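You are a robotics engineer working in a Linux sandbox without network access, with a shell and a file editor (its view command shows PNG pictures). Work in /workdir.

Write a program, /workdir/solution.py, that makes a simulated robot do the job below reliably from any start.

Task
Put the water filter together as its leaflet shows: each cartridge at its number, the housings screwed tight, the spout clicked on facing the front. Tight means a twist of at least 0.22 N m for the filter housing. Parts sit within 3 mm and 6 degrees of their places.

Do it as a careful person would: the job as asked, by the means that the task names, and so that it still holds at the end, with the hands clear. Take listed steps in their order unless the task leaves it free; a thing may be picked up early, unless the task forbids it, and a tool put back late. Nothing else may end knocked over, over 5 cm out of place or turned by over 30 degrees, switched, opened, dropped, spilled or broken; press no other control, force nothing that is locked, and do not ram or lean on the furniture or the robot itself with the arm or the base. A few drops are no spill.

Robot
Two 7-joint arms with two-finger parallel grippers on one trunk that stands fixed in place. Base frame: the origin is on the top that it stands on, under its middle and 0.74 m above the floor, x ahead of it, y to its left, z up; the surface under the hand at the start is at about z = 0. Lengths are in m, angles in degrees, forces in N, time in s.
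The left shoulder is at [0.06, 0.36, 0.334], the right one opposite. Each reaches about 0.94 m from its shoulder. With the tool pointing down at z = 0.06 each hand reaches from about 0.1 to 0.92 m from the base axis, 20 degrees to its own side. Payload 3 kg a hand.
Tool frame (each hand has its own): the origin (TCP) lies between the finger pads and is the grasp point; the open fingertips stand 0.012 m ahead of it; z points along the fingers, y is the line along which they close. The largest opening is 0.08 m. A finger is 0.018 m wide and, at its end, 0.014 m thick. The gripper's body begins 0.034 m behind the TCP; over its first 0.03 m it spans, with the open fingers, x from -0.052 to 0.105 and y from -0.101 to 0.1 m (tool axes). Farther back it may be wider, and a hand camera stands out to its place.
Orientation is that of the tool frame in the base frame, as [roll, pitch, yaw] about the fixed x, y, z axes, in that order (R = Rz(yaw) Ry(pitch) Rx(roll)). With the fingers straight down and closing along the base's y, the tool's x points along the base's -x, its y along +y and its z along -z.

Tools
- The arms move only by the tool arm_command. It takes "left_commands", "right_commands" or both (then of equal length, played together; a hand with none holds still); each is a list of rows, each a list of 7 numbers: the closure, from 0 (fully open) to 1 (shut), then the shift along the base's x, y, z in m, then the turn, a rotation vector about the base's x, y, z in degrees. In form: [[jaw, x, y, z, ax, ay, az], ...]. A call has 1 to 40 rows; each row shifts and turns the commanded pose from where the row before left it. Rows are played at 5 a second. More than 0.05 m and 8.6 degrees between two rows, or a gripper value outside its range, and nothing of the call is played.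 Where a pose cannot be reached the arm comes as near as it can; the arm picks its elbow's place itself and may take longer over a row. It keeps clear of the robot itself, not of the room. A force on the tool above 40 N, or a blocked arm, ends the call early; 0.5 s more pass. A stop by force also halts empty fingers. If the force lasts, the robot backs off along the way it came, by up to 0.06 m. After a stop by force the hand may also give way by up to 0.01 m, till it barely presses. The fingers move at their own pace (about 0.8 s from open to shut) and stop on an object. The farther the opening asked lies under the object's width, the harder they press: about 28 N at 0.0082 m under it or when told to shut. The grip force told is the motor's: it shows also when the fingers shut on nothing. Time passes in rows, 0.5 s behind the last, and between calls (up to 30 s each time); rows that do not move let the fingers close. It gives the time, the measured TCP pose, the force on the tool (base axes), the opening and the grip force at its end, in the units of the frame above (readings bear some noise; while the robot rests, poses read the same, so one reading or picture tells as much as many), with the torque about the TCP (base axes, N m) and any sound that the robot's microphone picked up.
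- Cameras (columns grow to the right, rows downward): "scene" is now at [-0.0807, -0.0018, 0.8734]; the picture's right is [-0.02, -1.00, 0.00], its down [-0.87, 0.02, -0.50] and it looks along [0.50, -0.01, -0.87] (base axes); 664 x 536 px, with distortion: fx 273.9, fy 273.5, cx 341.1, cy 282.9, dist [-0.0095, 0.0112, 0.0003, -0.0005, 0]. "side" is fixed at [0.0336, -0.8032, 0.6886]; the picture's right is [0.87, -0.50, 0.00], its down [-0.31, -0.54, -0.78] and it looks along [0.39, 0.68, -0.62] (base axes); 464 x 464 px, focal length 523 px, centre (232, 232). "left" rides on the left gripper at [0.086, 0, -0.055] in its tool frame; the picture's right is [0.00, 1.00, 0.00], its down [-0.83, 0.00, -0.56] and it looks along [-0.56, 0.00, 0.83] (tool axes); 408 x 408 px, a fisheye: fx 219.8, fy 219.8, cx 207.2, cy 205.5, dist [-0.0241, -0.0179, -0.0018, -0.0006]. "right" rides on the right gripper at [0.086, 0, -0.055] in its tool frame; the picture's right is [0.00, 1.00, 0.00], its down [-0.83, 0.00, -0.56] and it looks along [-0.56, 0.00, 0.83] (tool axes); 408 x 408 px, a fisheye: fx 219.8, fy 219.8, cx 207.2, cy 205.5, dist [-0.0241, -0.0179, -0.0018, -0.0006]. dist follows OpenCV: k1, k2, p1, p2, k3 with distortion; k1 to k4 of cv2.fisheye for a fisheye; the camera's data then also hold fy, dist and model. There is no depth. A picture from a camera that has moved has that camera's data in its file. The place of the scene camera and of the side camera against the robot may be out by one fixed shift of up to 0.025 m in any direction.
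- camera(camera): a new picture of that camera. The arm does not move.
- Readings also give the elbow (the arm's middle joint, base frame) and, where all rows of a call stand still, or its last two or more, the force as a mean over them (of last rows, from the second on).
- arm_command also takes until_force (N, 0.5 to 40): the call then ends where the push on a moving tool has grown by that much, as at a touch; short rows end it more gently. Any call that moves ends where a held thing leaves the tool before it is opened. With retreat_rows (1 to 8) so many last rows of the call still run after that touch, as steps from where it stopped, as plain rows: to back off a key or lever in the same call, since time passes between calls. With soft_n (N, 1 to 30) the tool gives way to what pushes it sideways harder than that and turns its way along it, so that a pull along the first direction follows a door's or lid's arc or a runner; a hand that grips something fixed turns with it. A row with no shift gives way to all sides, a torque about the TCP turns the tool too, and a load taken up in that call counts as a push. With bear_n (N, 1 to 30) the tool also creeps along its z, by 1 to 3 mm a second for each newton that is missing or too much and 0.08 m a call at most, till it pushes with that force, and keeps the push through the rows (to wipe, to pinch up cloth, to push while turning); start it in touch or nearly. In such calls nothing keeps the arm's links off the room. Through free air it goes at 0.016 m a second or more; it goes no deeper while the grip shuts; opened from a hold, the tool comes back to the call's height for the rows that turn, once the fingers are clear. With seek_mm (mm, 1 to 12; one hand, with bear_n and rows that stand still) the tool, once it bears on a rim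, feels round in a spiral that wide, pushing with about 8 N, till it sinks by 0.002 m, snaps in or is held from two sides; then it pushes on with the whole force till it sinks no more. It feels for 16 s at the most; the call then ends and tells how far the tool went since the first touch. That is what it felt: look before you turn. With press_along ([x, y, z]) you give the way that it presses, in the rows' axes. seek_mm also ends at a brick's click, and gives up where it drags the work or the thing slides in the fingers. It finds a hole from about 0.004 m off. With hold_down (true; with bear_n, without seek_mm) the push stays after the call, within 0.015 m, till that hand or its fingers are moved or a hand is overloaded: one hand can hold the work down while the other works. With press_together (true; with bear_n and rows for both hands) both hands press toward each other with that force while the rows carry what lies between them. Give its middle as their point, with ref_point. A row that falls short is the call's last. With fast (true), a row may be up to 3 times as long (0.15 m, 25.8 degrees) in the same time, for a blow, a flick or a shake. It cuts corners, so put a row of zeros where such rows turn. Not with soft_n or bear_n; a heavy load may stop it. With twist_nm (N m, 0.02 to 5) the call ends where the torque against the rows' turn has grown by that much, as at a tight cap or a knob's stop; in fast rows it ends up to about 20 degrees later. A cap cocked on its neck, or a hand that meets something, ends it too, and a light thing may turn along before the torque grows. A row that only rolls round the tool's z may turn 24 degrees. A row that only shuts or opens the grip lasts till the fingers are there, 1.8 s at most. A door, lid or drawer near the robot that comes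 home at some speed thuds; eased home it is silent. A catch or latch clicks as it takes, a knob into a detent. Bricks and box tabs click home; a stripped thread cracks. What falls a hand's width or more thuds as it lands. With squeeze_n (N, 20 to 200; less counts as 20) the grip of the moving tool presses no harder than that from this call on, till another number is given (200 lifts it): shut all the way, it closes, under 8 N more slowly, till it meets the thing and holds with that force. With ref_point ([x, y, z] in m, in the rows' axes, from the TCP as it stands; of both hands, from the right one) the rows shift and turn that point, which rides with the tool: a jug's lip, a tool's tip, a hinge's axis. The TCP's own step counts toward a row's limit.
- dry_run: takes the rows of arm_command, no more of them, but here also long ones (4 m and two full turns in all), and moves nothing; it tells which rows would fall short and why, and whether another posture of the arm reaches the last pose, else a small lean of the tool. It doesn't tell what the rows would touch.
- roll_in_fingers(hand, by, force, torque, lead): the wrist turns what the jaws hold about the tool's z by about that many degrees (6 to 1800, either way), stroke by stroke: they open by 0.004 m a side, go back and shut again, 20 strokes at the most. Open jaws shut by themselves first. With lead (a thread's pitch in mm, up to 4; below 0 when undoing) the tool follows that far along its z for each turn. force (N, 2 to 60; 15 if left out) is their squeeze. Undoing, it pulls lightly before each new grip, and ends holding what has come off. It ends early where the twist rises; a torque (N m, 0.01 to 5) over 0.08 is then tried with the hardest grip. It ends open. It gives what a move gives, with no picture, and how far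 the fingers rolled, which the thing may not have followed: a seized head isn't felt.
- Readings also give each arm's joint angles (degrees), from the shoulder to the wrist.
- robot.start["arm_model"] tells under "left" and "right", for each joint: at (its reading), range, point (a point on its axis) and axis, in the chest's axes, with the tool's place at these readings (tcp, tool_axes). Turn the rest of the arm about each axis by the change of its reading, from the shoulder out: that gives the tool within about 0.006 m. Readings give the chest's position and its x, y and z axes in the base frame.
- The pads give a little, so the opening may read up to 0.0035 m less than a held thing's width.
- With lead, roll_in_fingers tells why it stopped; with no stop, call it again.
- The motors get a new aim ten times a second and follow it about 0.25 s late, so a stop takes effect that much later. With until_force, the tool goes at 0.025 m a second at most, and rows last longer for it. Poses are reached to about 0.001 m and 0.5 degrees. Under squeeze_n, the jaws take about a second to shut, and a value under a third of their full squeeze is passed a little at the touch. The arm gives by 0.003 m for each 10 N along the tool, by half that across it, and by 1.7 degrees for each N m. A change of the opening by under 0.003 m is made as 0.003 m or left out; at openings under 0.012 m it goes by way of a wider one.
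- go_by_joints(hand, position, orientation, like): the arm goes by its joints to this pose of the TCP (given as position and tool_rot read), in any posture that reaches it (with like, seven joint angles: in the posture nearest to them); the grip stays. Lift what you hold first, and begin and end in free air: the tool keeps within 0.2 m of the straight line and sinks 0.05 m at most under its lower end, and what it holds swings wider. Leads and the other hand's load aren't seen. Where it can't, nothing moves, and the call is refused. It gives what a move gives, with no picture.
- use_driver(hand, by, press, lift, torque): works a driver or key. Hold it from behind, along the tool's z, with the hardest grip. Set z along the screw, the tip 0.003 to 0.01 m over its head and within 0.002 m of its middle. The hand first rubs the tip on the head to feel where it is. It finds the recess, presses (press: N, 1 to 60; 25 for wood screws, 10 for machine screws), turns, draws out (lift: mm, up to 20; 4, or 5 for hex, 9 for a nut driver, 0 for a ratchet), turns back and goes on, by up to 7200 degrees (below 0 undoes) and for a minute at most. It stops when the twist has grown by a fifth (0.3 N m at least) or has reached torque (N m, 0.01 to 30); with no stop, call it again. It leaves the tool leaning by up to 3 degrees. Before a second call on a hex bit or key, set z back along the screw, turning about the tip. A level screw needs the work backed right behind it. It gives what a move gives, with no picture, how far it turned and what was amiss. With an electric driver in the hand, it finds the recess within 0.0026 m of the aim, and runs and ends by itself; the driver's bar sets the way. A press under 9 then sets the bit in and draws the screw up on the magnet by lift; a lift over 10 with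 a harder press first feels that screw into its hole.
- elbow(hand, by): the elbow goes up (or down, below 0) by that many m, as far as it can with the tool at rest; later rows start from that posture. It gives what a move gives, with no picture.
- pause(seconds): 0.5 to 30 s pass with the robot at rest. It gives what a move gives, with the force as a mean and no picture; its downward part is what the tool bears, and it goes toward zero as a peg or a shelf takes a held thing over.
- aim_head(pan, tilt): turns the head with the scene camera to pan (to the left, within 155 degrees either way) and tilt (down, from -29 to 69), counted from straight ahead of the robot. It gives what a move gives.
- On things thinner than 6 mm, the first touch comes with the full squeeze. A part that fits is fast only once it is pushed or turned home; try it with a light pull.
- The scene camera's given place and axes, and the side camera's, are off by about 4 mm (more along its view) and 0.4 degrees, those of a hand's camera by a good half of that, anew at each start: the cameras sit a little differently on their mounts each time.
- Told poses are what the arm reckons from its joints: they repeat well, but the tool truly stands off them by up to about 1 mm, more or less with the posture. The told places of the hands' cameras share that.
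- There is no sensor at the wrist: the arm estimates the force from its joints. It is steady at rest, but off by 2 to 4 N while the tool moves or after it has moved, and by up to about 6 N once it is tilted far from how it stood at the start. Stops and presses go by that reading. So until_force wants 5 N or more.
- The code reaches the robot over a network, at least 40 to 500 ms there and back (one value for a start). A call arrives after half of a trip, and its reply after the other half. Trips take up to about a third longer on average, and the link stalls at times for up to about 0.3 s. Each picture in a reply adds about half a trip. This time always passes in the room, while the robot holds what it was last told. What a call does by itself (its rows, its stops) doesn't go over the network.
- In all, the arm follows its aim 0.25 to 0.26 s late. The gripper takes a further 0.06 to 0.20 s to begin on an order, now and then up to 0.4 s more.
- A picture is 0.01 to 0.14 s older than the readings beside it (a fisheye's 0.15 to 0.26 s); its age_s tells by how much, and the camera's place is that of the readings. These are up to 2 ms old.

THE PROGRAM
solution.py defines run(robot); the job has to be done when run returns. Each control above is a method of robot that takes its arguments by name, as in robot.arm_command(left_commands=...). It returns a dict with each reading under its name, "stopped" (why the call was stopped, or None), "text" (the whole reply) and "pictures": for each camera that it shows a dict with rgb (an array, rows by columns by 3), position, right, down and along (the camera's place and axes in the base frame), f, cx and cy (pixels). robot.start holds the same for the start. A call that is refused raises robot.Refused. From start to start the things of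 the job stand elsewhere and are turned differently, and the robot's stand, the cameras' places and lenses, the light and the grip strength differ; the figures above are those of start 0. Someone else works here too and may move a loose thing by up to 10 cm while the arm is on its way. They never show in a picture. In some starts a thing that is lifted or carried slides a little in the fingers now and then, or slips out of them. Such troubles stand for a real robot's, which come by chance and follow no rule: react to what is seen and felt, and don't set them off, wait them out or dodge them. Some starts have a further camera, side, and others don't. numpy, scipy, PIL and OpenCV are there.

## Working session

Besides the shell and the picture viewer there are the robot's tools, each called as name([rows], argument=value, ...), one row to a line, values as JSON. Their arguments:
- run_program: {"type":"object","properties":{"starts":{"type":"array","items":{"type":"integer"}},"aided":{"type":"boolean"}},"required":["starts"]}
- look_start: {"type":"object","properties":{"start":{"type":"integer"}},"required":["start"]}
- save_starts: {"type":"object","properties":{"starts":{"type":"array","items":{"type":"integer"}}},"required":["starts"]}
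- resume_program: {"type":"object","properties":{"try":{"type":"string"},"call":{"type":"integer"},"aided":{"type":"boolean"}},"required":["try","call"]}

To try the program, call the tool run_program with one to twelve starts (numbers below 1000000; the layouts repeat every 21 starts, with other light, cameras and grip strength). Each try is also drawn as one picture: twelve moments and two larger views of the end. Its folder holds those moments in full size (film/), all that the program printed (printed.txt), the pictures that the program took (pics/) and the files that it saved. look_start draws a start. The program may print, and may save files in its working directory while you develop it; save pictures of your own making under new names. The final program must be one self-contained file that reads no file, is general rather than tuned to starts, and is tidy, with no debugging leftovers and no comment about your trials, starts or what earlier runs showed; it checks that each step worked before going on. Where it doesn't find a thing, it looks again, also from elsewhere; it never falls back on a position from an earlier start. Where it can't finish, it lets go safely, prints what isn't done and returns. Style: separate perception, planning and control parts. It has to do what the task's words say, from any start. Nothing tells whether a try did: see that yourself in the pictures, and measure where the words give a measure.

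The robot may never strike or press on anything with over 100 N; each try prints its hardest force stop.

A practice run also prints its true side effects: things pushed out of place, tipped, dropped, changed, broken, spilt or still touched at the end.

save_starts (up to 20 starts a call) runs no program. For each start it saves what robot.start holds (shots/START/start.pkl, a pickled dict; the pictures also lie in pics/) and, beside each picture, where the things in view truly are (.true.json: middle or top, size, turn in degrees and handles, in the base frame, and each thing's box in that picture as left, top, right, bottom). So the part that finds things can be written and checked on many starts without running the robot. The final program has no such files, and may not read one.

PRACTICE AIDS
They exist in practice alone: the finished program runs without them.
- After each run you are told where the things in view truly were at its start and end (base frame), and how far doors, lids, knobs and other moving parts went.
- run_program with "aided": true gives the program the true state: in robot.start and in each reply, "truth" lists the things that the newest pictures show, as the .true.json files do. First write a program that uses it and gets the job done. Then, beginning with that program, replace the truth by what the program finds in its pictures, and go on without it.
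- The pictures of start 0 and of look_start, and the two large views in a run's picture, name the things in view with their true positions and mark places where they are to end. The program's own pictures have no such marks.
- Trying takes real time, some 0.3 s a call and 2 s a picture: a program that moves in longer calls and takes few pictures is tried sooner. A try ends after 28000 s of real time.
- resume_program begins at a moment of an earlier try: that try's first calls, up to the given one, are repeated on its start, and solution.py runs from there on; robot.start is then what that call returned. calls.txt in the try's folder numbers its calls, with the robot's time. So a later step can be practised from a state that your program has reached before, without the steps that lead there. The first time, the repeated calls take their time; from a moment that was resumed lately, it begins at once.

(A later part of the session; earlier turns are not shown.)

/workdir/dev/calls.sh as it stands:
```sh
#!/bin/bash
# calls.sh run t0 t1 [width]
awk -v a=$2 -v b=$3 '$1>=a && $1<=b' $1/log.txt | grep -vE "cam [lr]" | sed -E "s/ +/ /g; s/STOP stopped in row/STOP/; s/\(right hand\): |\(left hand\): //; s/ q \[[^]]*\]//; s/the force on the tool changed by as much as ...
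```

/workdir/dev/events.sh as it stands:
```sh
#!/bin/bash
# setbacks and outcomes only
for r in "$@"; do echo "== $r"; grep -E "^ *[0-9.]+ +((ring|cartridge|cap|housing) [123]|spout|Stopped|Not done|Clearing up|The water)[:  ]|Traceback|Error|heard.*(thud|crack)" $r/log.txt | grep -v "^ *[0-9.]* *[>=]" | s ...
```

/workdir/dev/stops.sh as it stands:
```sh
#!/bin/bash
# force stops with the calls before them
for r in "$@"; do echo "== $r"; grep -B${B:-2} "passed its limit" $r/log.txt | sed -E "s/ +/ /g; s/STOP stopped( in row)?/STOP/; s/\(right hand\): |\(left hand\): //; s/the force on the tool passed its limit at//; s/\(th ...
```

run_program(starts=[66,73,74,75,76,77,78,79,80,83], aided=true)

```text
start 66: the program ran to its end; ended at 1374 s after 701 calls; force stops 0; side effects: none; picture: runs/057_start66/film.png
truly, at the start (base frame, m): sealing ring middle [0.269, 0.235, 0.021], turned -93.0 degrees; sediment cartridge middle [0.413, 0.331, 0.048], turned 11.0 degrees; end cap middle [0.044, -0.223, 0.007], turned 152.0 degrees; sealing ring middle [0.341, 0.231, 0.021], turned -93.0 degrees; carbon cartridge middle [0.302, 0.325, 0.048], turned -59.0 degrees; end cap middle [0.123, -0.11, 0.007], turned -20.0 degrees; sealing ring middle [0.413, 0.227, 0.021], turned -93.0 degrees; block cartridge middle [0.288, 0.446, 0.048], turned -33.0 degrees; end cap middle [0.4, -0.336, 0.007], turned -166.0 degrees; filter housing middle [0.227, -0.272, 0.026], turned 55.0 degrees; filter housing middle [0.346, -0.267, 0.052], turned -94.0 degrees; filter housing middle [0.448, -0.231, 0.026], turned -147.0 degrees; filter spout middle [0.403, -0.076, 0.031], turned 172.0 degrees; filter leaflet middle [0.578, 0.09, 0.133], turned -86.0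 degrees; seal rest middle [0.341, 0.231, 0.009], turned -93.0 degrees
truly, at the end (base frame, m): sealing ring middle [0.27, 0.021, 0.04], turned 157.0 degrees; sediment cartridge middle [0.272, 0.111, 0.086], turned -37.0 degrees; end cap middle [0.27, -0.07, 0.132], turned 130.0 degrees; sealing ring middle [0.272, 0.11, 0.04], turned -111.0 degrees; carbon cartridge middle [0.271, 0.021, 0.086], turned -60.0 degrees; end cap middle [0.27, 0.021, 0.132], turned -64.0 degrees; sealing ring middle [0.269, -0.069, 0.04], turned -161.0 degrees; block cartridge middle [0.269, -0.069, 0.086], turned -67.0 degrees; end cap middle [0.271, 0.112, 0.132], turned -138.0 degrees; filter housing middle [0.271, 0.021, 0.095], turned -69.0 degrees; filter housing middle [0.272, 0.111, 0.095], turned -28.0 degrees; filter housing middle [0.269, -0.069, 0.095], turned -51.0 degrees; filter spout middle [0.244, -0.133, 0.069], turned -91.0 degrees; seal rest middle [0.343, 0.232, 0.009], turned -93.0 degrees; filter leaflet middle [0.578, 0.09, 0.133], turned -86.0 degrees

start 73: the program ran to its end; ended at 1225 s after 694 calls; force stops 1, the hardest at 40 N; side effects: none; picture: runs/057_start73/film.png
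truly, at the start (base frame, m): sealing ring middle [0.313, 0.28, 0.021], turned -89.0 degrees; sediment cartridge middle [0.337, 0.412, 0.048], turned -169.0 degrees; end cap middle [0.382, -0.349, 0.007], turned -81.0 degrees; sealing ring middle [0.385, 0.28, 0.021], turned -89.0 degrees; carbon cartridge middle [0.215, 0.278, 0.048], turned 29.0 degrees; end cap middle [0.18, -0.111, 0.007], turned 151.0 degrees; sealing ring middle [0.457, 0.281, 0.021], turned -89.0 degrees; block cartridge middle [0.343, 0.533, 0.048], turned 118.0 degrees; end cap middle [0.547, -0.28, 0.007], turned 50.0 degrees; filter housing middle [0.273, -0.163, 0.052], turned -81.0 degrees; filter housing middle [0.383, -0.194, 0.026], turned -112.0 degrees; filter housing middle [0.468, -0.06, 0.052], turned -59.0 degrees; filter spout middle [0.451, 0.044, 0.031], turned -147.0 degrees; filter leaflet middle [0.655, 0.107, 0.133], turned -93.0 degrees; seal rest middle [0.385, 0.28, 0.009], turned -89.0 degrees; water filter base middle [0.32, 0.057, 0.03], turned -90.0 degrees
truly, at the end (base frame, m): sealing ring middle [0.317, -0.016, 0.04], turned -36.0 degrees; sediment cartridge middle [0.32, 0.164, 0.086], turned -168.0 degrees; end cap middle [0.32, 0.073, 0.132], turned -21.0 degrees; sealing ring middle [0.318, 0.074, 0.04], turned -118.0 degrees; carbon cartridge middle [0.319, 0.073, 0.086], turned 27.0 degrees; sealing ring middle [0.32, 0.163, 0.04], turned -160.0 degrees; block cartridge middle [0.318, -0.016, 0.086], turned 42.0 degrees; end cap middle [0.32, 0.164, 0.132], turned 75.0 degrees; filter housing middle [0.319, 0.074, 0.095], turned -59.0 degrees; filter housing middle [0.318, -0.016, 0.095], turned -50.0 degrees; filter housing middle [0.32, 0.164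, 0.095], turned -35.0 degrees; filter spout middle [0.293, -0.08, 0.069], turned -91.0 degrees; seal rest middle [0.385, 0.281, 0.009], turned -89.0 degrees

start 74: the program ran to its end; ended at 1121 s after 635 calls; force stops 0; side effects: none; picture: runs/057_start74/film.png
truly, at the start (base frame, m): sealing ring middle [0.35, 0.232, 0.021], turned -82.0 degrees; sediment cartridge middle [0.465, 0.364, 0.048], turned -96.0 degrees; end cap middle [0.35, -0.35, 0.007], turned -36.0 degrees; sealing ring middle [0.422, 0.242, 0.021], turned -82.0 degrees; carbon cartridge middle [0.35, 0.391, 0.048], turned 123.0 degrees; end cap middle [0.259, -0.07, 0.007], turned 150.0 degrees; sealing ring middle [0.493, 0.252, 0.021], turned -82.0 degrees; block cartridge middle [0.384, 0.492, 0.048], turned 58.0 degrees; end cap middle [0.115, -0.242, 0.007], turned -143.0 degrees; filter housing middle [0.354, -0.225, 0.052], turned -120.0 degrees; filter housing middle [0.492, -0.257, 0.052], turned -72.0 degrees; filter housing middle [0.562, -0.164, 0.026], turned -177.0 degrees; filter spout middle [0.479, -0.016, 0.031], turned -158.0 degrees; seal rest middle [0.422, 0.242, 0.009], turned -82.0 degrees; filter leaflet middle [0.687, 0.154, 0.133], turned -90.0 degrees; water filter base middle [0.37, 0.007, 0.03], turned -90.0 degrees
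truly, at the end (base frame, m): sealing ring middle [0.366, -0.065, 0.04], turned -95.0 degrees; sediment cartridge middle [0.369, 0.114, 0.086], turned -127.0 degrees; end cap middle [0.368, 0.025, 0.132], turned 37.0 degrees; sealing ring middle [0.369, 0.025, 0.04], turned -116.0 degrees; carbon cartridge middle [0.368, 0.025, 0.086], turned 60.0 degrees; end cap middle [0.368, 0.115, 0.132], turned 122.0 degrees; sealing ring middle [0.368, 0.114, 0.04], turned -114.0 degrees; block cartridge middle [0.367, -0.065, 0.086], turned -4.0 degrees; end cap middle [0.367, -0.066, 0.132], turned 162.0 degrees; filter housing middle [0.368, 0.025, 0.095], turned -82.0 degrees; filter housing middle [0.369, 0.115, 0.095], turned -21.0 degrees; filter housing middle [0.367, -0.065, 0.095], turned -35.0 degrees; filter spout middle [0.342, -0.129, 0.069], turned -91.0 degrees; seal rest middle [0.421, 0.241, 0.009], turned -82.0 degrees; filter leaflet middle [0.687, 0.154, 0.133], turned -90.0 degrees

start 75: the program ran to its end; ended at 1233 s after 716 calls; force stops 0; side effects: none; picture: runs/057_start75/film.png
truly, at the start (base frame, m): sealing ring middle [0.324, 0.239, 0.021], turned -90.0 degrees; sediment cartridge middle [0.343, 0.408, 0.048], turned -102.0 degrees; end cap middle [0.266, -0.332, 0.007], turned 17.0 degrees; sealing ring middle [0.396, 0.239, 0.021], turned -90.0 degrees; carbon cartridge middle [0.244, 0.23, 0.048], turned -136.0 degrees; end cap middle [0.17, -0.169, 0.007], turned -57.0 degrees; sealing ring middle [0.468, 0.239, 0.021], turned -90.0 degrees; block cartridge middle [0.27, 0.33, 0.048], turned -101.0 degrees; end cap middle [0.434, -0.373, 0.007], turned 133.0 degrees; filter housing middle [0.303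, -0.214, 0.026], turned -20.0 degrees; filter housing middle [0.405, -0.241, 0.052], turned -89.0 degrees; filter housing middle [0.524, -0.211, 0.052], turned -74.0 degrees; filter spout middle [0.445, -0.072, 0.01], turned 1.0 degrees; seal rest middle [0.396, 0.239, 0.009], turned -90.0 degrees; filter leaflet middle [0.617, 0.098, 0.133], turned -90.0 degrees; water filter base middle [0.32, 0.007, 0.03], turned -90.0 degrees
truly, at the end (base frame, m): sealing ring middle [0.318, -0.068, 0.04], turned -47.0 degrees; sediment cartridge middle [0.32, 0.11, 0.086], turned -148.0 degrees; end cap middle [0.319, 0.021, 0.132], turned -19.0 degrees; sealing ring middle [0.321, 0.111, 0.04], turned -128.0 degrees; carbon cartridge middle [0.319, 0.021, 0.086], turned -135.0 degrees; end cap middle [0.319, -0.069, 0.132], turned -62.0 degrees; sealing ring middle [0.319, 0.021, 0.04], turned -128.0 degrees; block cartridge middle [0.318, -0.069, 0.086], turned -87.0 degrees; end cap middle [0.321, 0.11, 0.132], turned -151.0 degrees; filter housing middle [0.319, -0.069, 0.095], turned -60.0 degrees; filter housing middle [0.319, 0.021, 0.095], turned -36.0 degrees; filter housing middle [0.32, 0.111, 0.095], turned -78.0 degrees; filter spout middle [0.294, -0.132, 0.069], turned -92.0 degrees; seal rest middle [0.396, 0.239, 0.009], turned -90.0 degrees; filter leaflet middle [0.617, 0.098, 0.133], turned -90.0 degrees

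start 76: the program ran to its end; ended at 1078 s after 647 calls; force stops 0; side effects: none; picture: runs/057_start76/film.png
truly, at the start (base frame, m): sealing ring middle [0.28, 0.252, 0.021], turned -91.0 degrees; sediment cartridge middle [0.285, 0.328, 0.048], turned -110.0 degrees; end cap middle [0.152, -0.161, 0.007], turned -179.0 degrees; sealing ring middle [0.352, 0.252, 0.021], turned -91.0 degrees; carbon cartridge middle [0.195, 0.262, 0.048], turned -82.0 degrees; end cap middle [0.164, -0.258, 0.007], turned 172.0 degrees; sealing ring middle [0.424, 0.251, 0.021], turned -91.0 degrees; block cartridge middle [0.227, 0.494, 0.048], turned -57.0 degrees; end cap middle [0.317, -0.374, 0.007], turned 176.0 degrees; filter housing middle [0.244, -0.233, 0.052], turned -74.0 degrees; filter housing middle [0.33, -0.24, 0.052], turned -84.0 degrees; filter housing middle [0.478, -0.17, 0.052], turned -38.0 degrees; filter spout middle [0.394, -0.061, 0.031], turned -155.0 degrees; filter leaflet middle [0.596, 0.13, 0.133], turned -86.0 degrees; seal rest middle [0.352, 0.252, 0.009], turned -91.0 degrees; water filter base middle [0.27, 0.007, 0.03], turned -90.0 degrees
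truly, at the end (base frame, m): sealing ring middle [0.269, -0.068, 0.04], turned -46.0 degrees; sediment cartridge middle [0.267, 0.111, 0.086], turned -143.0 degrees; end cap middle [0.267, 0.021, 0.132], turned -117.0 degrees; sealing ring middle [0.266, 0.111, 0.04], turned -73.0 degrees; carbon cartridge middle [0.268, 0.021, 0.086], turned -101.0 degrees; end cap middle [0.269, -0.069, 0.132], turned 142.0 degrees; sealing ring middle [0.267, 0.022, 0.04], turned -136.0 degrees; block cartridge middle [0.269, -0.069, 0.086], turned -72.0 degrees; end cap middle [0.267, 0.112, 0.132], turned -107.0 degrees; filter housing middle [0.268, 0.021, 0.095], turned -19.0 degrees; filter housing middle [0.269, -0.069, 0.095], turned -76.0 degrees; filter housing middle [0.266, 0.111, 0.095], turned 16.0 degrees; filter spout middle [0.245, -0.133, 0.069], turned -90.0 degrees; seal rest middle [0.352, 0.251, 0.009], turned -90.0 degrees; filter leaflet middle [0.596, 0.13, 0.133], turned -86.0 degrees

start 77: the program ran to its end; ended at 1080 s after 608 calls; force stops 0; side effects: none; picture: runs/057_start77/film.png
truly, at the start (base frame, m): sealing ring middle [0.374, 0.275, 0.021], turned -90.0 degrees; sediment cartridge middle [0.502, 0.405, 0.048], turned -76.0 degrees; end cap middle [0.523, -0.281, 0.007], turned 76.0 degrees; sealing ring middle [0.446, 0.275, 0.021], turned -90.0 degrees; carbon cartridge middle [0.293, 0.273, 0.048], turned -89.0 degrees; end cap middle [0.224, -0.238, 0.007], turned -123.0 degrees; sealing ring middle [0.518, 0.275, 0.021], turned -90.0 degrees; block cartridge middle [0.421, 0.372, 0.048], turned 179.0 degrees; end cap middle [0.621, -0.109, 0.007], turned 109.0 degrees; filter housing middle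 [0.343, -0.19, 0.026], turned 172.0 degrees; filter housing middle [0.454, -0.195, 0.052], turned -76.0 degrees; filter housing middle [0.534, -0.164, 0.052], turned -88.0 degrees; filter spout middle [0.485, -0.002, 0.031], turned -149.0 degrees; seal rest middle [0.446, 0.275, 0.009], turned -90.0 degrees; filter leaflet middle [0.668, 0.202, 0.133], turned -90.0 degrees; water filter base middle [0.37, 0.057, 0.03], turned -90.0 degrees
truly, at the end (base frame, m): sealing ring middle [0.37, 0.073, 0.04], turned -57.0 degrees; sediment cartridge middle [0.371, 0.162, 0.086], turned -49.0 degrees; end cap middle [0.37, 0.162, 0.132], turned 123.0 degrees; sealing ring middle [0.371, 0.162, 0.04], turned -122.0 degrees; carbon cartridge middle [0.371, 0.072, 0.086], turned -101.0 degrees; end cap middle [0.372, -0.018, 0.132], turned -167.0 degrees; sealing ring middle [0.37, -0.018, 0.04], turned 178.0 degrees; block cartridge middle [0.371, -0.018, 0.086], turned 121.0 degrees; end cap middle [0.371, 0.072, 0.132], turned 154.0 degrees; filter housing middle [0.37, -0.018, 0.095], turned 20.0 degrees; filter housing middle [0.37, 0.072, 0.095], turned -36.0 degrees; filter housing middle [0.37, 0.162, 0.095], turned -35.0 degrees; filter spout middle [0.346, -0.082, 0.069], turned -89.0 degrees; seal rest middle [0.447, 0.275, 0.009], turned -90.0 degrees; filter leaflet middle [0.668, 0.202, 0.133], turned -90.0 degrees

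start 78: the program ran to its end; ended at 1239 s after 700 calls; force stops 0; side effects: none; picture: runs/057_start78/film.png
truly, at the start (base frame, m): sealing ring middle [0.223, 0.24, 0.021], turned -94.0 degrees; sediment cartridge middle [0.377, 0.311, 0.048], turned -87.0 degrees; end cap middle [0.161, -0.266, 0.007], turned -65.0 degrees; sealing ring middle [0.295, 0.235, 0.021], turned -94.0 degrees; carbon cartridge middle [0.286, 0.328, 0.048], turned -31.0 degrees; end cap middle [0.428, -0.343, 0.007], turned 153.0 degrees; sealing ring middle [0.367, 0.229, 0.021], turned -94.0 degrees; block cartridge middle [0.186, 0.475, 0.048], turned 84.0 degrees; end cap middle [0.314, -0.4, 0.007], turned -112.0 degrees; filter housing middle [0.235, -0.254, 0.052], turned -93.0 degrees; filter housing middle [0.327, -0.25, 0.026], turned -147.0 degrees; filter housing middle [0.397, -0.106, 0.026], turned 73.0 degrees; filter spout middle [0.385, 0.034, 0.031], turned 174.0 degrees; filter leaflet middle [0.571, 0.165, 0.133], turned -93.0 degrees; seal rest middle [0.295, 0.235, 0.009], turned -94.0 degrees; water filter base middle [0.27, 0.007, 0.03], turned -90.0 degrees
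truly, at the end (base frame, m): sealing ring middle [0.273, -0.068, 0.041], turned -60.0 degrees; sediment cartridge middle [0.271, 0.112, 0.086], turned -71.0 degrees; end cap middle [0.273, -0.068, 0.132], turned -109.0 degrees; sealing ring middle [0.272, 0.023, 0.04], turned -46.0 degrees; carbon cartridge middle [0.271, 0.023, 0.086], turned -46.0 degrees; end cap middle [0.271, 0.112, 0.132], turned -138.0 degrees; sealing ring middle [0.271, 0.113, 0.04], turned -84.0 degrees; block cartridge middle [0.272, -0.068, 0.086], turned -23.0 degrees; end cap middle [0.27, 0.023, 0.132], turned -21.0 degrees; filter housing middle [0.271, 0.113, 0.095], turned 165.0 degrees; filter housing middle [0.271, 0.023, 0.095], turned -62.0 degrees; filter housing middle [0.272, -0.067, 0.095], turned -41.0 degrees; filter spout middle [0.248, -0.132, 0.069], turned -89.0 degrees; filter leaflet middle [0.571, 0.165, 0.133], turned -93.0 degrees; seal rest middle [0.296, 0.234, 0.009], turned -94.0 degrees

start 79: the program ran to its end; ended at 1106 s after 627 calls; force stops 0; side effects: none; picture: runs/057_start79/film.png
truly, at the start (base frame, m): sealing ring middle [0.309, 0.13, 0.021], turned -89.0 degrees; sediment cartridge middle [0.471, 0.213, 0.048], turned 153.0 degrees; end cap middle [0.524, -0.514, 0.007], turned -125.0 degrees; sealing ring middle [0.381, 0.132, 0.021], turned -89.0 degrees; carbon cartridge middle [0.322, 0.253, 0.048], turned -149.0 degrees; end cap middle [0.169, -0.201, 0.007], turned -144.0 degrees; sealing ring middle [0.453, 0.133, 0.021], turned -89.0 degrees; block cartridge middle [0.37, 0.375, 0.048], turned -51.0 degrees; end cap middle [0.207, -0.392, 0.007], turned -137.0 degrees; filter housing middle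 [0.305, -0.331, 0.052], turned -92.0 degrees; filter housing middle [0.393, -0.358, 0.026], turned -91.0 degrees; filter housing middle [0.572, -0.237, 0.052], turned -91.0 degrees; filter spout middle [0.488, -0.079, 0.031], turned -147.0 degrees; filter leaflet middle [0.651, 0.068, 0.133], turned -91.0 degrees; seal rest middle [0.381, 0.132, 0.009], turned -89.0 degrees; water filter base middle [0.32, -0.093, 0.03], turned -90.0 degrees
truly, at the end (base frame, m): sealing ring middle [0.32, -0.168, 0.04], turned -62.0 degrees; sediment cartridge middle [0.321, 0.012, 0.086], turned 137.0 degrees; end cap middle [0.321, 0.011, 0.132], turned -51.0 degrees; sealing ring middle [0.322, 0.013, 0.04], turned -135.0 degrees; carbon cartridge middle [0.32, -0.078, 0.086], turned 164.0 degrees; end cap middle [0.321, -0.078, 0.132], turned -175.0 degrees; sealing ring middle [0.321, -0.079, 0.04], turned -135.0 degrees; block cartridge middle [0.32, -0.168, 0.086], turned 175.0 degrees; end cap middle [0.32, -0.169, 0.132], turned -94.0 degrees; filter housing middle [0.32, -0.078, 0.095], turned -129.0 degrees; filter housing middle [0.32, -0.168, 0.095], turned -25.0 degrees; filter housing middle [0.321, 0.012, 0.095], turned -53.0 degrees; filter spout middle [0.295, -0.231, 0.069], turned -92.0 degrees

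start 80: the program ran to its end; ended at 1216 s after 692 calls; force stops 0; side effects: none; picture: runs/057_start80/film.png
truly, at the start (base frame, m): sealing ring middle [0.261, 0.239, 0.021], turned -87.0 degrees; sediment cartridge middle [0.316, 0.374, 0.048], turned -74.0 degrees; end cap middle [0.347, -0.408, 0.007], turned 18.0 degrees; sealing ring middle [0.333, 0.242, 0.021], turned -87.0 degrees; carbon cartridge middle [0.231, 0.328, 0.048], turned -96.0 degrees; end cap middle [0.102, -0.072, 0.007], turned 114.0 degrees; sealing ring middle [0.405, 0.246, 0.021], turned -87.0 degrees; block cartridge middle [0.379, 0.435, 0.048], turned -75.0 degrees; end cap middle [0.173, -0.182, 0.007], turned 118.0 degrees; filter housing middle [0.258, -0.214, 0.026], turned -141.0 degrees; filter housing middle [0.344, -0.225, 0.052], turned -84.0 degrees; filter housing middle [0.466, -0.245, 0.026], turned -56.0 degrees; filter spout middle [0.409, -0.005, 0.031], turned -163.0 degrees; filter leaflet middle [0.583, 0.101, 0.133], turned -94.0 degrees; seal rest middle [0.333, 0.242, 0.009], turned -87.0 degrees
truly, at the end (base frame, m): sealing ring middle [0.272, -0.068, 0.04], turned -60.0 degrees; sediment cartridge middle [0.271, 0.111, 0.086], turned -119.0 degrees; end cap middle [0.27, 0.111, 0.132], turned 79.0 degrees; sealing ring middle [0.272, 0.021, 0.04], turned -101.0 degrees; carbon cartridge middle [0.271, 0.021, 0.086], turned -125.0 degrees; end cap middle [0.271, 0.021, 0.132], turned 83.0 degrees; sealing ring middle [0.271, 0.111, 0.04], turned -174.0 degrees; block cartridge middle [0.272, -0.069, 0.086], turned -148.0 degrees; end cap middle [0.273, -0.069, 0.132], turned 74.0 degrees; filter housing middle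 [0.272, -0.068, 0.095], turned 13.0 degrees; filter housing middle [0.271, 0.112, 0.095], turned -14.0 degrees; filter housing middle [0.271, 0.022, 0.095], turned -82.0 degrees; filter spout middle [0.248, -0.132, 0.069], turned -90.0 degrees; seal rest middle [0.332, 0.242, 0.009], turned -87.0 degrees; filter leaflet middle [0.583, 0.101, 0.133], turned -94.0 degrees

start 83: the program ran to its end; ended at 1356 s after 720 calls; force stops 1, the hardest at 40 N; side effects: none; picture: runs/057_start83/film.png
truly, at the start (base frame, m): sealing ring middle [0.247, 0.25, 0.021], turned -92.0 degrees; sediment cartridge middle [0.368, 0.379, 0.048], turned -92.0 degrees; end cap middle [0.258, -0.478, 0.007], turned 96.0 degrees; sealing ring middle [0.319, 0.247, 0.021], turned -92.0 degrees; carbon cartridge middle [0.166, 0.204, 0.048], turned -47.0 degrees; end cap middle [0.342, -0.321, 0.007], turned -70.0 degrees; sealing ring middle [0.39, 0.245, 0.021], turned -92.0 degrees; block cartridge middle [0.288, 0.43, 0.048], turned -174.0 degrees; end cap middle [0.097, -0.042, 0.007], turned 162.0 degrees; filter housing middle [0.204, -0.268, 0.052], turned -103.0 degrees; filter housing middle [0.344, -0.21, 0.026], turned 162.0 degrees; filter housing middle [0.441, -0.221, 0.052], turned -80.0 degrees; filter spout middle [0.406, -0.05, 0.031], turned -126.0 degrees; filter leaflet middle [0.6, 0.089, 0.133], turned -92.0 degrees; seal rest middle [0.319, 0.247, 0.009], turned -92.0 degrees; water filter base middle [0.27, 0.007, 0.03], turned -90.0 degrees
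truly, at the end (base frame, m): sealing ring middle [0.27, -0.069, 0.04], turned -105.0 degrees; sediment cartridge middle [0.268, 0.112, 0.086], turned -138.0 degrees; end cap middle [0.269, 0.022, 0.132], turned 176.0 degrees; sealing ring middle [0.269, 0.022, 0.04], turned -163.0 degrees; carbon cartridge middle [0.269, 0.022, 0.086], turned 29.0 degrees; end cap middle [0.269, 0.112, 0.132], turned 0.0 degrees; sealing ring middle [0.269, 0.111, 0.04], turned -168.0 degrees; block cartridge middle [0.27, -0.069, 0.086], turned 157.0 degrees; end cap middle [0.27, -0.068, 0.132], turned 163.0 degrees; filter housing middle [0.269, 0.022, 0.095], turned 177.0 degrees; filter housing middle [0.27, -0.068, 0.095], turned -44.0 degrees; filter housing middle [0.269, 0.112, 0.095], turned -27.0 degrees; filter spout middle [0.246, -0.133, 0.069], turned -89.0 degrees; seal rest middle [0.317, 0.247, 0.009], turned -92.0 degrees
```

```bash
cd /workdir && dev/events.sh runs/057_*; dev/stops.sh runs/057_* | grep -v "^==" | cut -c1-240; grep -ohE "\{'?(the (left|right) [a-z ]+ leant|hardest press)[^}]*\}" runs/057_*/log.txt | sort | uniq -c | head
```

```text
== runs/057_start66
 515.9 cap 3: the cap has moved
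 518.5 cap 3: there is no clear way for the right arm
 542.0 cap 3: the cap has moved
 579.1 cap 3: there is no clear way for the right arm
 611.9 cap 3: there is no clear way for the left arm
 611.9 cap 3: there is no clear way for the right arm
 675.1 cap 3: there is no clear way for the left arm
1113.3 housing 3: the base is not where it was
1373.6 The water filter is put together.
== runs/057_start73
 258.0 . #159 arm l 11 x [ 79.8 0. 150. 0. 0. 0. ] -> [417.9 411.8 231.3] [-179.8 -28. -179.7] F [ 0.5 2. -1.1] Mz 0.2 gap 0.0 30.8 STOP the held thin
 258.0 cartridge 1: the left hand was stopped: the held thing left the tool
 781.5 housing 1: the housing is not down and tight
1225.0 The water filter is put together.
== runs/057_start74
1120.8 The water filter is put together.
== runs/057_start75
 398.1 cap 2: go_by_joints was refused: it found no way there; nothing moved
1048.9 . #623 go_ r -> [ 326.2 -263.7 179.9] [-178.2 1.6 70.3] F [-0.8 0.7 1.6] Mz 0.01 gap 0.0 20.9 STOP the held thing left the tool
1048.9 spout: the right arm was stopped: the held thing left the tool
1137.4 spout: the right hand was stopped: the held thing left the tool
1233.4 The water filter is put together.
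== runs/057_start76
1077.5 The water filter is put together.
== runs/057_start77
 853.1 housing 3: the housing has moved
1080.0 The water filter is put together.
== runs/057_start78
 484.0 cap 3: the left hand was stopped: the held thing left the tool
 973.8 housing 3: the housing has moved
1238.9 The water filter is put together.
== runs/057_start79
1105.9 The water filter is put together.
== runs/057_start80
 138.5 . #75 arm r 10 x [ -0. -0. 150. 0. 0. 0.] -> [320.7 222.5 181.1] [179.6 0. -30.2] F [-0.1 0.6 0.4] Mz 0.09 gap 0.0 25.1 STOP the held thing lef
 138.5 ring 2: the right hand was stopped: the held thing left the tool
 940.8 housing 3: the left arm cannot make its reach
 945.4 housing 3: the left arm cannot make its reach
1216.1 The water filter is put together.
== runs/057_start83
 192.9 ring 3: the right hand was stopped: the held thing left the tool
 254.4 . #137 arm r 10 x [ 0. 0. 150. 0. 0. 0.] -> [279.7 192.7 162.7] [179.9 0. -74.6] F [ 1. -0.8 -1.4] Mz -0.16 gap 0.0 0.0 STOP the held thing lef
 254.4 ring 3: the right hand was stopped: the held thing left the tool
 586.0 cap 2: the right hand was stopped: the held thing left the tool
1355.5 The water filter is put together.
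 974.9 . #558 arm l 3 x [0. 0. 0. 0. -0. -2.] -> [319.2 74. 127.] [-179.7 0. -128.] F [1.9 0.7 -0.5] Mz 0.08 gap 51.0 43.5 
 976.1 . #559 arm l 3 x [0. 0. 0. 0. -0. -2.] -> [319.2 74. 127.] [-179.7 0. -130.3] F [2.8 1.2 0.4] Mz 0.19 gap 51.0 43.9 
 977.4 . #560 arm l 3 x [0. 0. 0. 0. -0. -2.] -> [319. 74.4 126.9] [179.9 0. -131.9] F [-6. 7.6 12.] Mz -0.07 gap 51.0 43.6 STOP 3  40 N 
 337.1 . #181 arm l 1 x [0] -> [270.8 -68.5 159.5] [-180. 0.1 36.4] F [-0.5 -1.7 0.4] Mz -0.07 gap 35.6 0.0 
 339.2 . #182 arm l 7 x [0.3 0.1 -79.5 0.1 -0.1 -0.1] -> [270.7 -68.4 80.1] [-180. 0.1 36.5] F [1.3 -0.2 0.4] Mz 0.11 gap 35.6 0.1 
 341.3 . #183 arm l 7 x [0. 0. -13. 0] {until_force: 6} -> [270.9 -68.7 71.2] [-179.9 0.1 36.5] F [-0.3 1.2 0.7] Mz 0.11 gap 35.6 0.1 STOP 7  40 N 
```

```bash
cd /workdir; ls; cat build.sh; wc -l src/*; ls runs | tail -5; dev/calls.sh runs/057_start66 470 720 170 | head -120
```

```text
__pycache__
build.sh
dev
last.sh
pics
runs
shots
solution.py
src
start0
truth_all.txt
util_truth.py
v
#!/bin/bash
cd /workdir; cat src/[a-z]_*.py "$@" > solution.py; python -m py_compile solution.py && wc -l solution.py
   169 src/a_geometry.py
   250 src/b_things.py
   125 src/c_robot.py
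   582 src/d_perception.py
   593 src/e_planning.py
   441 src/f_control.py
   294 src/g_job.py
  2454 total
057_start77
057_start78
057_start79
057_start80
057_start83
 471.6 . #287 arm l 10 x [38.8 10.4 150] -> [162.6 -99.3 166.5] [179.7 -15. -164.5] F [-0.3 -2.2 -1.4] Mz -0.13 gap 38.6 29.4 
 471.6 = check_load in tool [-3.4 0.1 11.9] [14.5 0.3] cap at [162.7 -99.1 154.1] lean 0.4 | err [0.7 0.9 -2.9] tt 0 (0.1s)
 471.6 = next_place <left [270.1 21.6 144.4] tilt 15 yaw -30 cost 86> True (0.1s)
 471.6 > insert cap 2 <left [270.1 21.6 144.4] tilt 15 yaw -30 cost 86>
 474.2 . #289 go_ l -> [270.3 22.3 189.4] [179.7 -14.5 150.5] F [-0.6 -2.3 -0.9] Mz -0.03 gap 38.6 29.6 
 474.2 = check_load in tool [-3.1 -0.3 11.9] [14.9 0.4] cap at [270.2 22. 177.1] lean 0.6 | err [1.2 -1. -2.9] tt 1 (0.1s)
 474.2 = track_base base at [268.8 6.4 30.] lean 0.0 yaw 0.0 | err [-1.2 -0.6 0.] tt 0 yaw 0.0 (0.1s)
 475.9 . #292 arm l 2 x [-1.3 -0.6 -17.1 0.4 0.5 -0.] -> [268.5 21.1 172.4] [179.6 -15.2 150.1] F [2.5 -1.3 -0.6] Mz 0.02 gap 38.6 29.9 
 475.9 = check_load in tool [-2.9 -0.2 11.6] [15.2 0.4] cap at [268.2 21.2 160.5] lean 0.1 | err [0.2 -0.8 -2.5] tt 0 (0.1s)
 475.9 = track_base base at [268.7 6.8 30.] lean 0.0 yaw 0.1 | err [-1.3 -0.2 0.] tt 0 yaw 0.0 (0.1s)
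 477.8 . #294 arm l 4 x [0.5 0.8 -16.5 0. 0.1 -0.] -> [269.1 21.7 156.] [179.6 -15.2 150.1] F [0.5 -1.6 -0.8] Mz -0.03 gap 38.6 29.8 
 477.8 > lower cap 2
 479.9 . #295 arm l 9 x [0. 0. -16.1 0] {until_force: 9} -> [270.1 21.4 148.9] [179.6 -15.2 150.1] F [0.5 -2. 0.3] Mz 0.0 gap 38.6 29.8 STOP 7 force
 486.6 . #296 arm l 5 x [0] {bear_n: 12, seek_mm: 4, press_along: [0, 0, -1]} -> [270.5 23.4 141.3] [-179.8 -16.8 150.1] F [-1. -2.9 2.1] Mz -0.04 gap 38.6 29.9 STOP 5 it
 487.7 . #297 arm l 2 x [0. 0. -2.4 0] {until_force: 9} -> [270.7 23.1 141.3] [-179.7 -16.9 150.] F [-2. -2.1 7.4] Mz -0.05 gap 38.6 29.1 
 489.5 . #298 arm l 5 x [0. 0. -9.4 0] {until_force: 23} -> [271.6 22.4 140.8] [-179.7 -16.8 150.1] F [-1.8 -4.2 1.1] Mz -0.12 gap 38.6 29.5 STOP 5 force
 490.8 . #299 arm l 3 x [0] -> [270.6 23.4 140.3] [-179.7 -16.8 150.1] F [0. -2.7 -0.5] Mz -0.04 gap 57.6 0.1 
 492.1 . #300 arm l 3 x [18.5 -10.2 70] -> [289.7 13.1 210.9] [-179.7 -16.8 150.1] F [-2.8 -2.1 -1.1] Mz -0.15 gap 57.6 0.1 
 492.1 > secure cap 2
 493.7 . #301 go_ l -> [269.2 21.5 192.9] [-179.8 -0.1 120.] F [2.1 -2.1 -0.7] Mz 0.03 gap 57.6 0.0 
 495.3 . #303 arm l 1 x [0] -> [269.3 21.5 192.8] [-179.8 -0.2 120.1] F [2. -2.1 -0.7] Mz 0.03 gap 0.0 23.2 
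 497.2 . #304 arm l 6 x [-0.6 0.5 -29.8 -0.1 -0.3 -0.1] {until_force: 9} -> [268. 22.4 163.6] [179.7 0. 120.1] F [0.1 -1.3 0.4] Mz -0.03 gap 0.0 23.0 
 499.5 . #305 arm l 9 x [0. 0. -17. 0] {until_force: 7} -> [268.6 21.8 151.4] [179.7 0. 120.1] F [0.8 -1.7 1.7] Mz -0.03 gap 0.0 23.2 STOP 8 force
 500.8 . #306 arm l 3 x [-0.3 -0.2 70] -> [267.6 22.2 221.6] [179.7 0.1 120.2] F [-0.1 -2.6 -1.5] Mz -0.02 gap 0.0 23.2 
 500.8 = gauge 0.4 (0.2s)
 500.8 > complete cap 3
 500.8 = next_pick <right [47.4 -218.3 17.2] tilt 48 yaw 60 cost 523> (5.2s)
 500.8 > pick_up <right [47.4 -218.3 17.2] tilt 48 yaw 60 cost 523>
 507.4 . #307 arm r 1 x [0] -> [459.8 -420.2 360.3] [-179.8 -22.1 180.] F [0.6 0.5 -0.1] Mz 0.08 gap 57.1 0.0 
 509.6 . #308 go_ l -> [459.8 420.2 360.4] [-179.8 -22.1 179.9] F [1.2 -3.4 1.1] Mz 0.0 gap 0.0 23.8 
 511.8 . #309 go_ r -> [130.9 -73.9 167.1] [179.9 -48.1 -119.8] F [1.6 0.3 -1.9] Mz -0.23 gap 57.1 0.0 
 511.8 = track cap at [44.8 -224.1 7.] lean 0.0 | err [0.8 -1.1 -0.] tt 0 (0.1s)
 515.9 . #312 arm r 14 x [-61.4 -107.5 -109.9 0.1 -0.1 -0.1] -> [68.9 -182.4 57.6] [179.8 -48. -119.8] F [0.2 1.3 -0.1] Mz 0.06 gap 57.1 0.0 
 515.9 = track cap at [6.8 -184.3 7.] lean 0.0 | err [7.8 -8.3 -0.] tt 0 (0.2s)
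 515.9 cap 3: the cap has moved
 515.9 > recover 
 518.5 . #314 arm r 7 x [58.1 100.3 104.4 0] -> [127.6 -81.6 162.5] [179.8 -48. -119.9] F [0.6 -0.2 -1.9] Mz -0.13 gap 57.1 0.1 
 518.5 = next_pick <right [3.4 -182.3 17.5] tilt 38 yaw 150 cost 386> (4.9s)
 518.5 > pick_up <right [3.4 -182.3 17.5] tilt 38 yaw 150 cost 386>
 518.5 cap 3: there is no clear way for the right arm
 518.5 > recover 
 518.5 = next_pick <right [9.7 -181.5 17.5] tilt 38 yaw 45 cost 381> (15.0s)
 518.5 > pick_up <right [9.7 -181.5 17.5] tilt 38 yaw 45 cost 381>
 542.0 . #315 go_ r -> [92.4 -98.7 167.3] [-179.9 -38.1 -135.1] F [0.3 -0.5 -1.3] Mz -0.04 gap 57.1 0.0 
 542.0 = track cap at [-20.5 -155.7 7.] lean 0.0 | err [0.5 -0.7 -0.] tt 0 (0.2s)
 542.0 cap 3: the cap has moved
 542.0 > recover 
 542.0 > survey 
 548.2 . #318 go_ r -> [147.9 -47.1 229.9] [-179.8 0.1 59.8] F [0.4 0.1 -1.1] Mz -0.03 gap 57.1 0.1 
 552.0 . #320 go_ r -> [112.3 -65.8 242.4] [179.9 0.4 -60.2] F [0.2 0. -0.1] Mz -0.03 gap 57.1 0.0 
 555.5 . #321 go_ r -> [88.2 -81.3 229.9] [180. 0.1 179.9] F [-0.5 -0.6 -0.2] Mz -0.04 gap 57.1 0.1 
 560.6 . #323 go_ r -> [162.4 -101.6 229.4] [179.8 0. -30.2] F [0.4 -0.1 -0.5] Mz -0.06 gap 57.1 0.1 
 563.2 . #325 go_ r -> [309.1 -198.6 298.2] [176.5 -1.4 -115.4] F [-1.4 0.3 -0.9] Mz -0.12 gap 57.1 0.0 
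 565.3 . #326 go_ r -> [359.7 -420. 370.] [179.9 -5.2 155.] F [-0.7 0.3 -0.2] Mz -0.01 gap 57.1 0.0 
 567.2 . #328 go_ r -> [399.9 -409.7 398.4] [175.3 -11.8 170.8] F [-2.3 0.3 -0.3] Mz -0.08 gap 57.1 0.0 
 569.5 . #329 go_ r -> [459.3 -419.7 360.4] [179.9 -22.1 180.] F [-0.6 0.4 -0.5] Mz 0.0 gap 57.1 0.0 
 571.3 . #330 go_ l -> [359.9 419.6 370.3] [179.9 -4.7 -155.] F [0.5 -3. 0.4] Mz -0.01 gap 0.0 23.3 
 573.7 . #332 go_ l -> [360. 129.4 370.] [179.9 -4.9 -154.9] F [0.6 -1.5 -1.4] Mz -0.01 gap 0.0 23.0 
 576.2 . #334 go_ l -> [460. 420.3 360.1] [179.9 -22.3 179.9] F [-2.4 -4.2 0.] Mz -0.15 gap 0.0 23.4 
 579.1 . #335 go_ r -> [360.3 -130.8 369.8] [179.9 -5. 155.2] F [-0.3 -0.3 -0.4] Mz 0.06 gap 57.1 0.1 
 579.1 = find_parts 
 579.1 = next_pick <right [-25.3 -154. 17.5] tilt 38 yaw -180 cost 437> (5.2s)
 579.1 > pick_up <right [-25.3 -154. 17.5] tilt 38 yaw -180 cost 437>
 579.1 cap 3: there is no clear way for the right arm
 579.1 > recover 
 579.1 = next_pick <left [-25.3 -154. 17.5] tilt 38 yaw -180 cost 523> (5.2s)
 579.1 > pick_up <left [-25.3 -154. 17.5] tilt 38 yaw -180 cost 523>
 609.0 . #337 arm l 1 x [0] -> [460. 420.3 360.] [179.9 -22.2 180.] F [-2.4 -4.1 0.] Mz -0.15 gap 57.6 0.2 
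 611.9 . #338 go_ r -> [460.1 -419.7 359.6] [179.9 -22.1 179.8] F [0.6 0.6 -1.1] Mz 0.02 gap 57.1 0.0 
 611.9 cap 3: there is no clear way for the left arm
 611.9 > recover 
 611.9 = next_pick <right [-24.3 -154. 17.3] tilt -28 yaw 0 cost 620> (5.3s)
 611.9 > pick_up <right [-24.3 -154. 17.3] tilt -28 yaw 0 cost 620>
 611.9 cap 3: there is no clear way for the right arm
 611.9 > recover 
 611.9 > survey 
 625.1 . #339 go_ r -> [460.3 -378.8 229.9] [179.8 0.1 90.] F [-0.4 0.1 0.4] Mz 0.01 gap 57.1 0.1 
 627.6 . #341 go_ r -> [425.8 -398.8 230.5] [179.7 0. 150.1] F [0.7 0.4 -0.7] Mz -0.12 gap 57.1 0.1 
 631.8 . #343 go_ r -> [460.3 -458.9 229.8] [179.8 0. -90.] F [-0.6 0.6 0.] Mz -0.06 gap 57.1 0.0 
 635.0 . #345 go_ r -> [520.7 -419.5 369.6] [179.9 -30. -160.1] F [0.3 0.8 -1.4] Mz -0.06 gap 57.1 0.0 
 636.7 . #347 go_ r -> [459.7 -419.2 359.7] [-179.7 -21.9 179.8] F [-0.1 1.3 -0.3] Mz -0.09 gap 57.1 0.1 
 638.0 . #348 go_ l -> [520.1 419.6 370.4] [179.8 -29.9 160.] F [-1.9 -2.7 0.1] Mz -0.05 gap 57.6 0.2 
 640.6 . #350 go_ l -> [520.7 131.1 369.7] [-179.9 -30.1 160.1] F [-0.8 -4.6 0.3] Mz -0.16 gap 57.6 0.2 
 642.9 . #352 go_ l -> [459.7 422.7 360.2] [-179.9 -21.9 -180.] F [1.2 -3.7 1.2] Mz -0.04 gap 57.6 0.1 
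 645.3 . #353 go_ r -> [519.7 -129.8 370.3] [-179.9 -30. -160.2] F [-0.4 0.3 -0.9] Mz -0.04 gap 57.1 0.0 
 645.3 = find_parts 
 645.3 = next_pick <left [-20. -152.5 16.4] tilt 15 yaw 60 cost 388> (11.2s)
 645.3 > pick_up <left [-20. -152.5 16.4] tilt 15 yaw 60 cost 388>
 675.1 . #355 go_ r -> [459.3 -420.6 359.7] [-179.9 -22.1 180.] F [-0.2 0.4 -0.9] Mz 0.01 gap 57.1 0.1 
 675.1 cap 3: there is no clear way for the left arm
 675.1 > recover 
 675.1 = next_pick <right [-22. -152.8 16.4] tilt 15 yaw 135 cost 505> (9.9s)
 675.1 > pick_up <right [-22. -152.8 16.4] tilt 15 yaw 135 cost 505>
 689.7 . #356 go_ r -> [459.7 -420.5 479.7] [180. -21.9 -180.] F [-0.2 1.6 -0.3] Mz -0.09 gap 57.1 0.0 
 691.6 . #357 go_ r -> [259.7 -117.5 457.3] [173.9 -9.7 -115.1] F [0.6 -0.1 -0.5] Mz -0.05 gap 57.1 0.1 
 693.3 . #358 go_ r -> [26.5 -97.9 349.2] [-177.7 -6.1 -64.5] F [0.9 0.3 -0.6] Mz -0.09 gap 57.1 0.0 
 694.5 . #359 go_ r -> [-50.6 -124.5 286.1] [-179.8 -15.1 -44.9] F [0.6 0.5 -1.1] Mz -0.05 gap 57.1 0.2 
 696.0 . #360 go_ r -> [-75.4 -157.4 187.7] [171.3 -15.4 -55.6] F [0.9 0. -1.1] Mz -0.01 gap 57.1 0.2 
 697.3 . #361 go_ r -> [-50.6 -124.6 166.] [-179.9 -15.2 -45.] F [-0.2 0.4 -0.8] Mz -0.02 gap 57.1 0.1 
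 697.3 = track cap at [-19.4 -155.3 7.] lean 0.0 | err [1.6 -0.3 -0.] tt 0 (0.1s)
 700.5 . #364 arm r 10 x [22.4 -21.9 -109.6 0.1 0.2 -0.] -> [-28.5 -146.7 56.1] [179.9 -14.7 -45.] F [-0.3 0. -0.4] Mz 0.04 gap 57.1 0.1 
 700.5 = track cap at [-19.3 -155.9 7.] lean 0.0 | err [1.7 -0.9 -0.] tt 0 (0.1s)
 703.4 . #366 arm r 9 x [8. -8.1 -39.7 -0.1 -0.3 0.] {until_force: 9} -> [-20.4 -154.7 16.7] [179.9 -14.8 -45.] F [-1.4 -0.2 0.1] Mz -0.03 gap 57.1 0.1 
 704.5 . #367 arm r 1 x [0] {squeeze_n: 40} -> [-20.6 -154.8 16.7] [-180. -15.3 -45.] F [-0.9 0.1 -0.3] Mz -0.06 gap 38.9 29.8 
 707.1 . #368 arm r 10 x [-28.4 28.4 150] -> [-48.3 -126.5 167.1] [179.9 -15.1 -45.1] F [0.8 -0.6 -3.] Mz -0.16 gap 38.9 30.2 
 707.1 = check_load in tool [-4. -0.4 12.] [13.3 0.2] cap at [-48.6 -125.7 154.5] lean 1.7 | err [0.4 0.3 -3.5] tt 0 (0.1s)
 707.1 = next_place <right [269.2 -69.4 144.6] tilt 13 yaw 118 cost 119> True (0.1s)
 707.1 > insert cap 3 <right [269.2 -69.4 144.6] tilt 13 yaw 118 cost 119>
 709.1 . #370 go_ r -> [-66.3 -132.1 282.2] [177.6 -12. -52.6] F [-0.3 0.9 -2.2] Mz -0.06 gap 38.9 29.7 
 710.1 . #371 go_ r -> [-48.7 -125.9 287.5] [179.9 -15. -45.1] F [0.4 0.5 -0.4] Mz -0.22 gap 38.9 29.3 
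 711.5 . #372 go_ r -> [136.7 -103.4 306.3] [-167.7 -13.4 -63.6] F [-1.2 1. -0.6] Mz -0.06 gap 38.9 30.0 
 713.4 . #373 go_ r -> [269.5 -69.9 309.1] [179.8 -13.5 -62.2] F [-0.2 -0.2 -0.5] Mz -0.05 gap 38.9 30.9 
 714.8 . #374 go_ r -> [268.7 -69.7 189.2] [179.9 -13.6 -62.2] F [-0.4 -0.4 -1.9] Mz 0.08 gap 38.9 29.2 
 714.8 = check_load in tool [-4.1 -0.7 12.] [14.4 0.3] cap at [268.8 -68.4 176.5] lean 1.0 | err [-0.2 0.6 -3.5] tt 2 (0.1s)
 714.8 = track_base base at [271.8 5.7 30.] lean 0.0 yaw -0.3 | err [1.8 -1.3 0.] tt 0 yaw 0.0 (0.1s)
 716.4 . #377 arm r 2 x [2.6 -0.6 -16.5 -0.9 -0.2 0.] -> [271.9 -69.6 172.8] [179.5 -14.4 -62.1] F [-0.1 0.5 -0.2] Mz 0.0 gap 38.9 30.3 
 716.4 = check_load in tool [-3.9 -0.7 12.] [14.6 0.3] cap at [272. -68.6 160.2] lean 0.4 | err [0. 0.4 -2.8] tt 1 (0.1s)
 716.4 = track_base base at [271.7 5.8 30.] lean 0.0 yaw -0.3 | err [1.7 -1.2 0.] tt 0 yaw 0.0 (0.1s)
 718.3 . #379 arm r 4 x [-0.8 -0.4 -16.2 -0.2 -0.3 0.] -> [271.1 -70. 156.3] [179.5 -14.4 -62.] F [0.6 0.2 -0.7] Mz 0.01 gap 38.9 29.7 
 718.3 > lower cap 3
```

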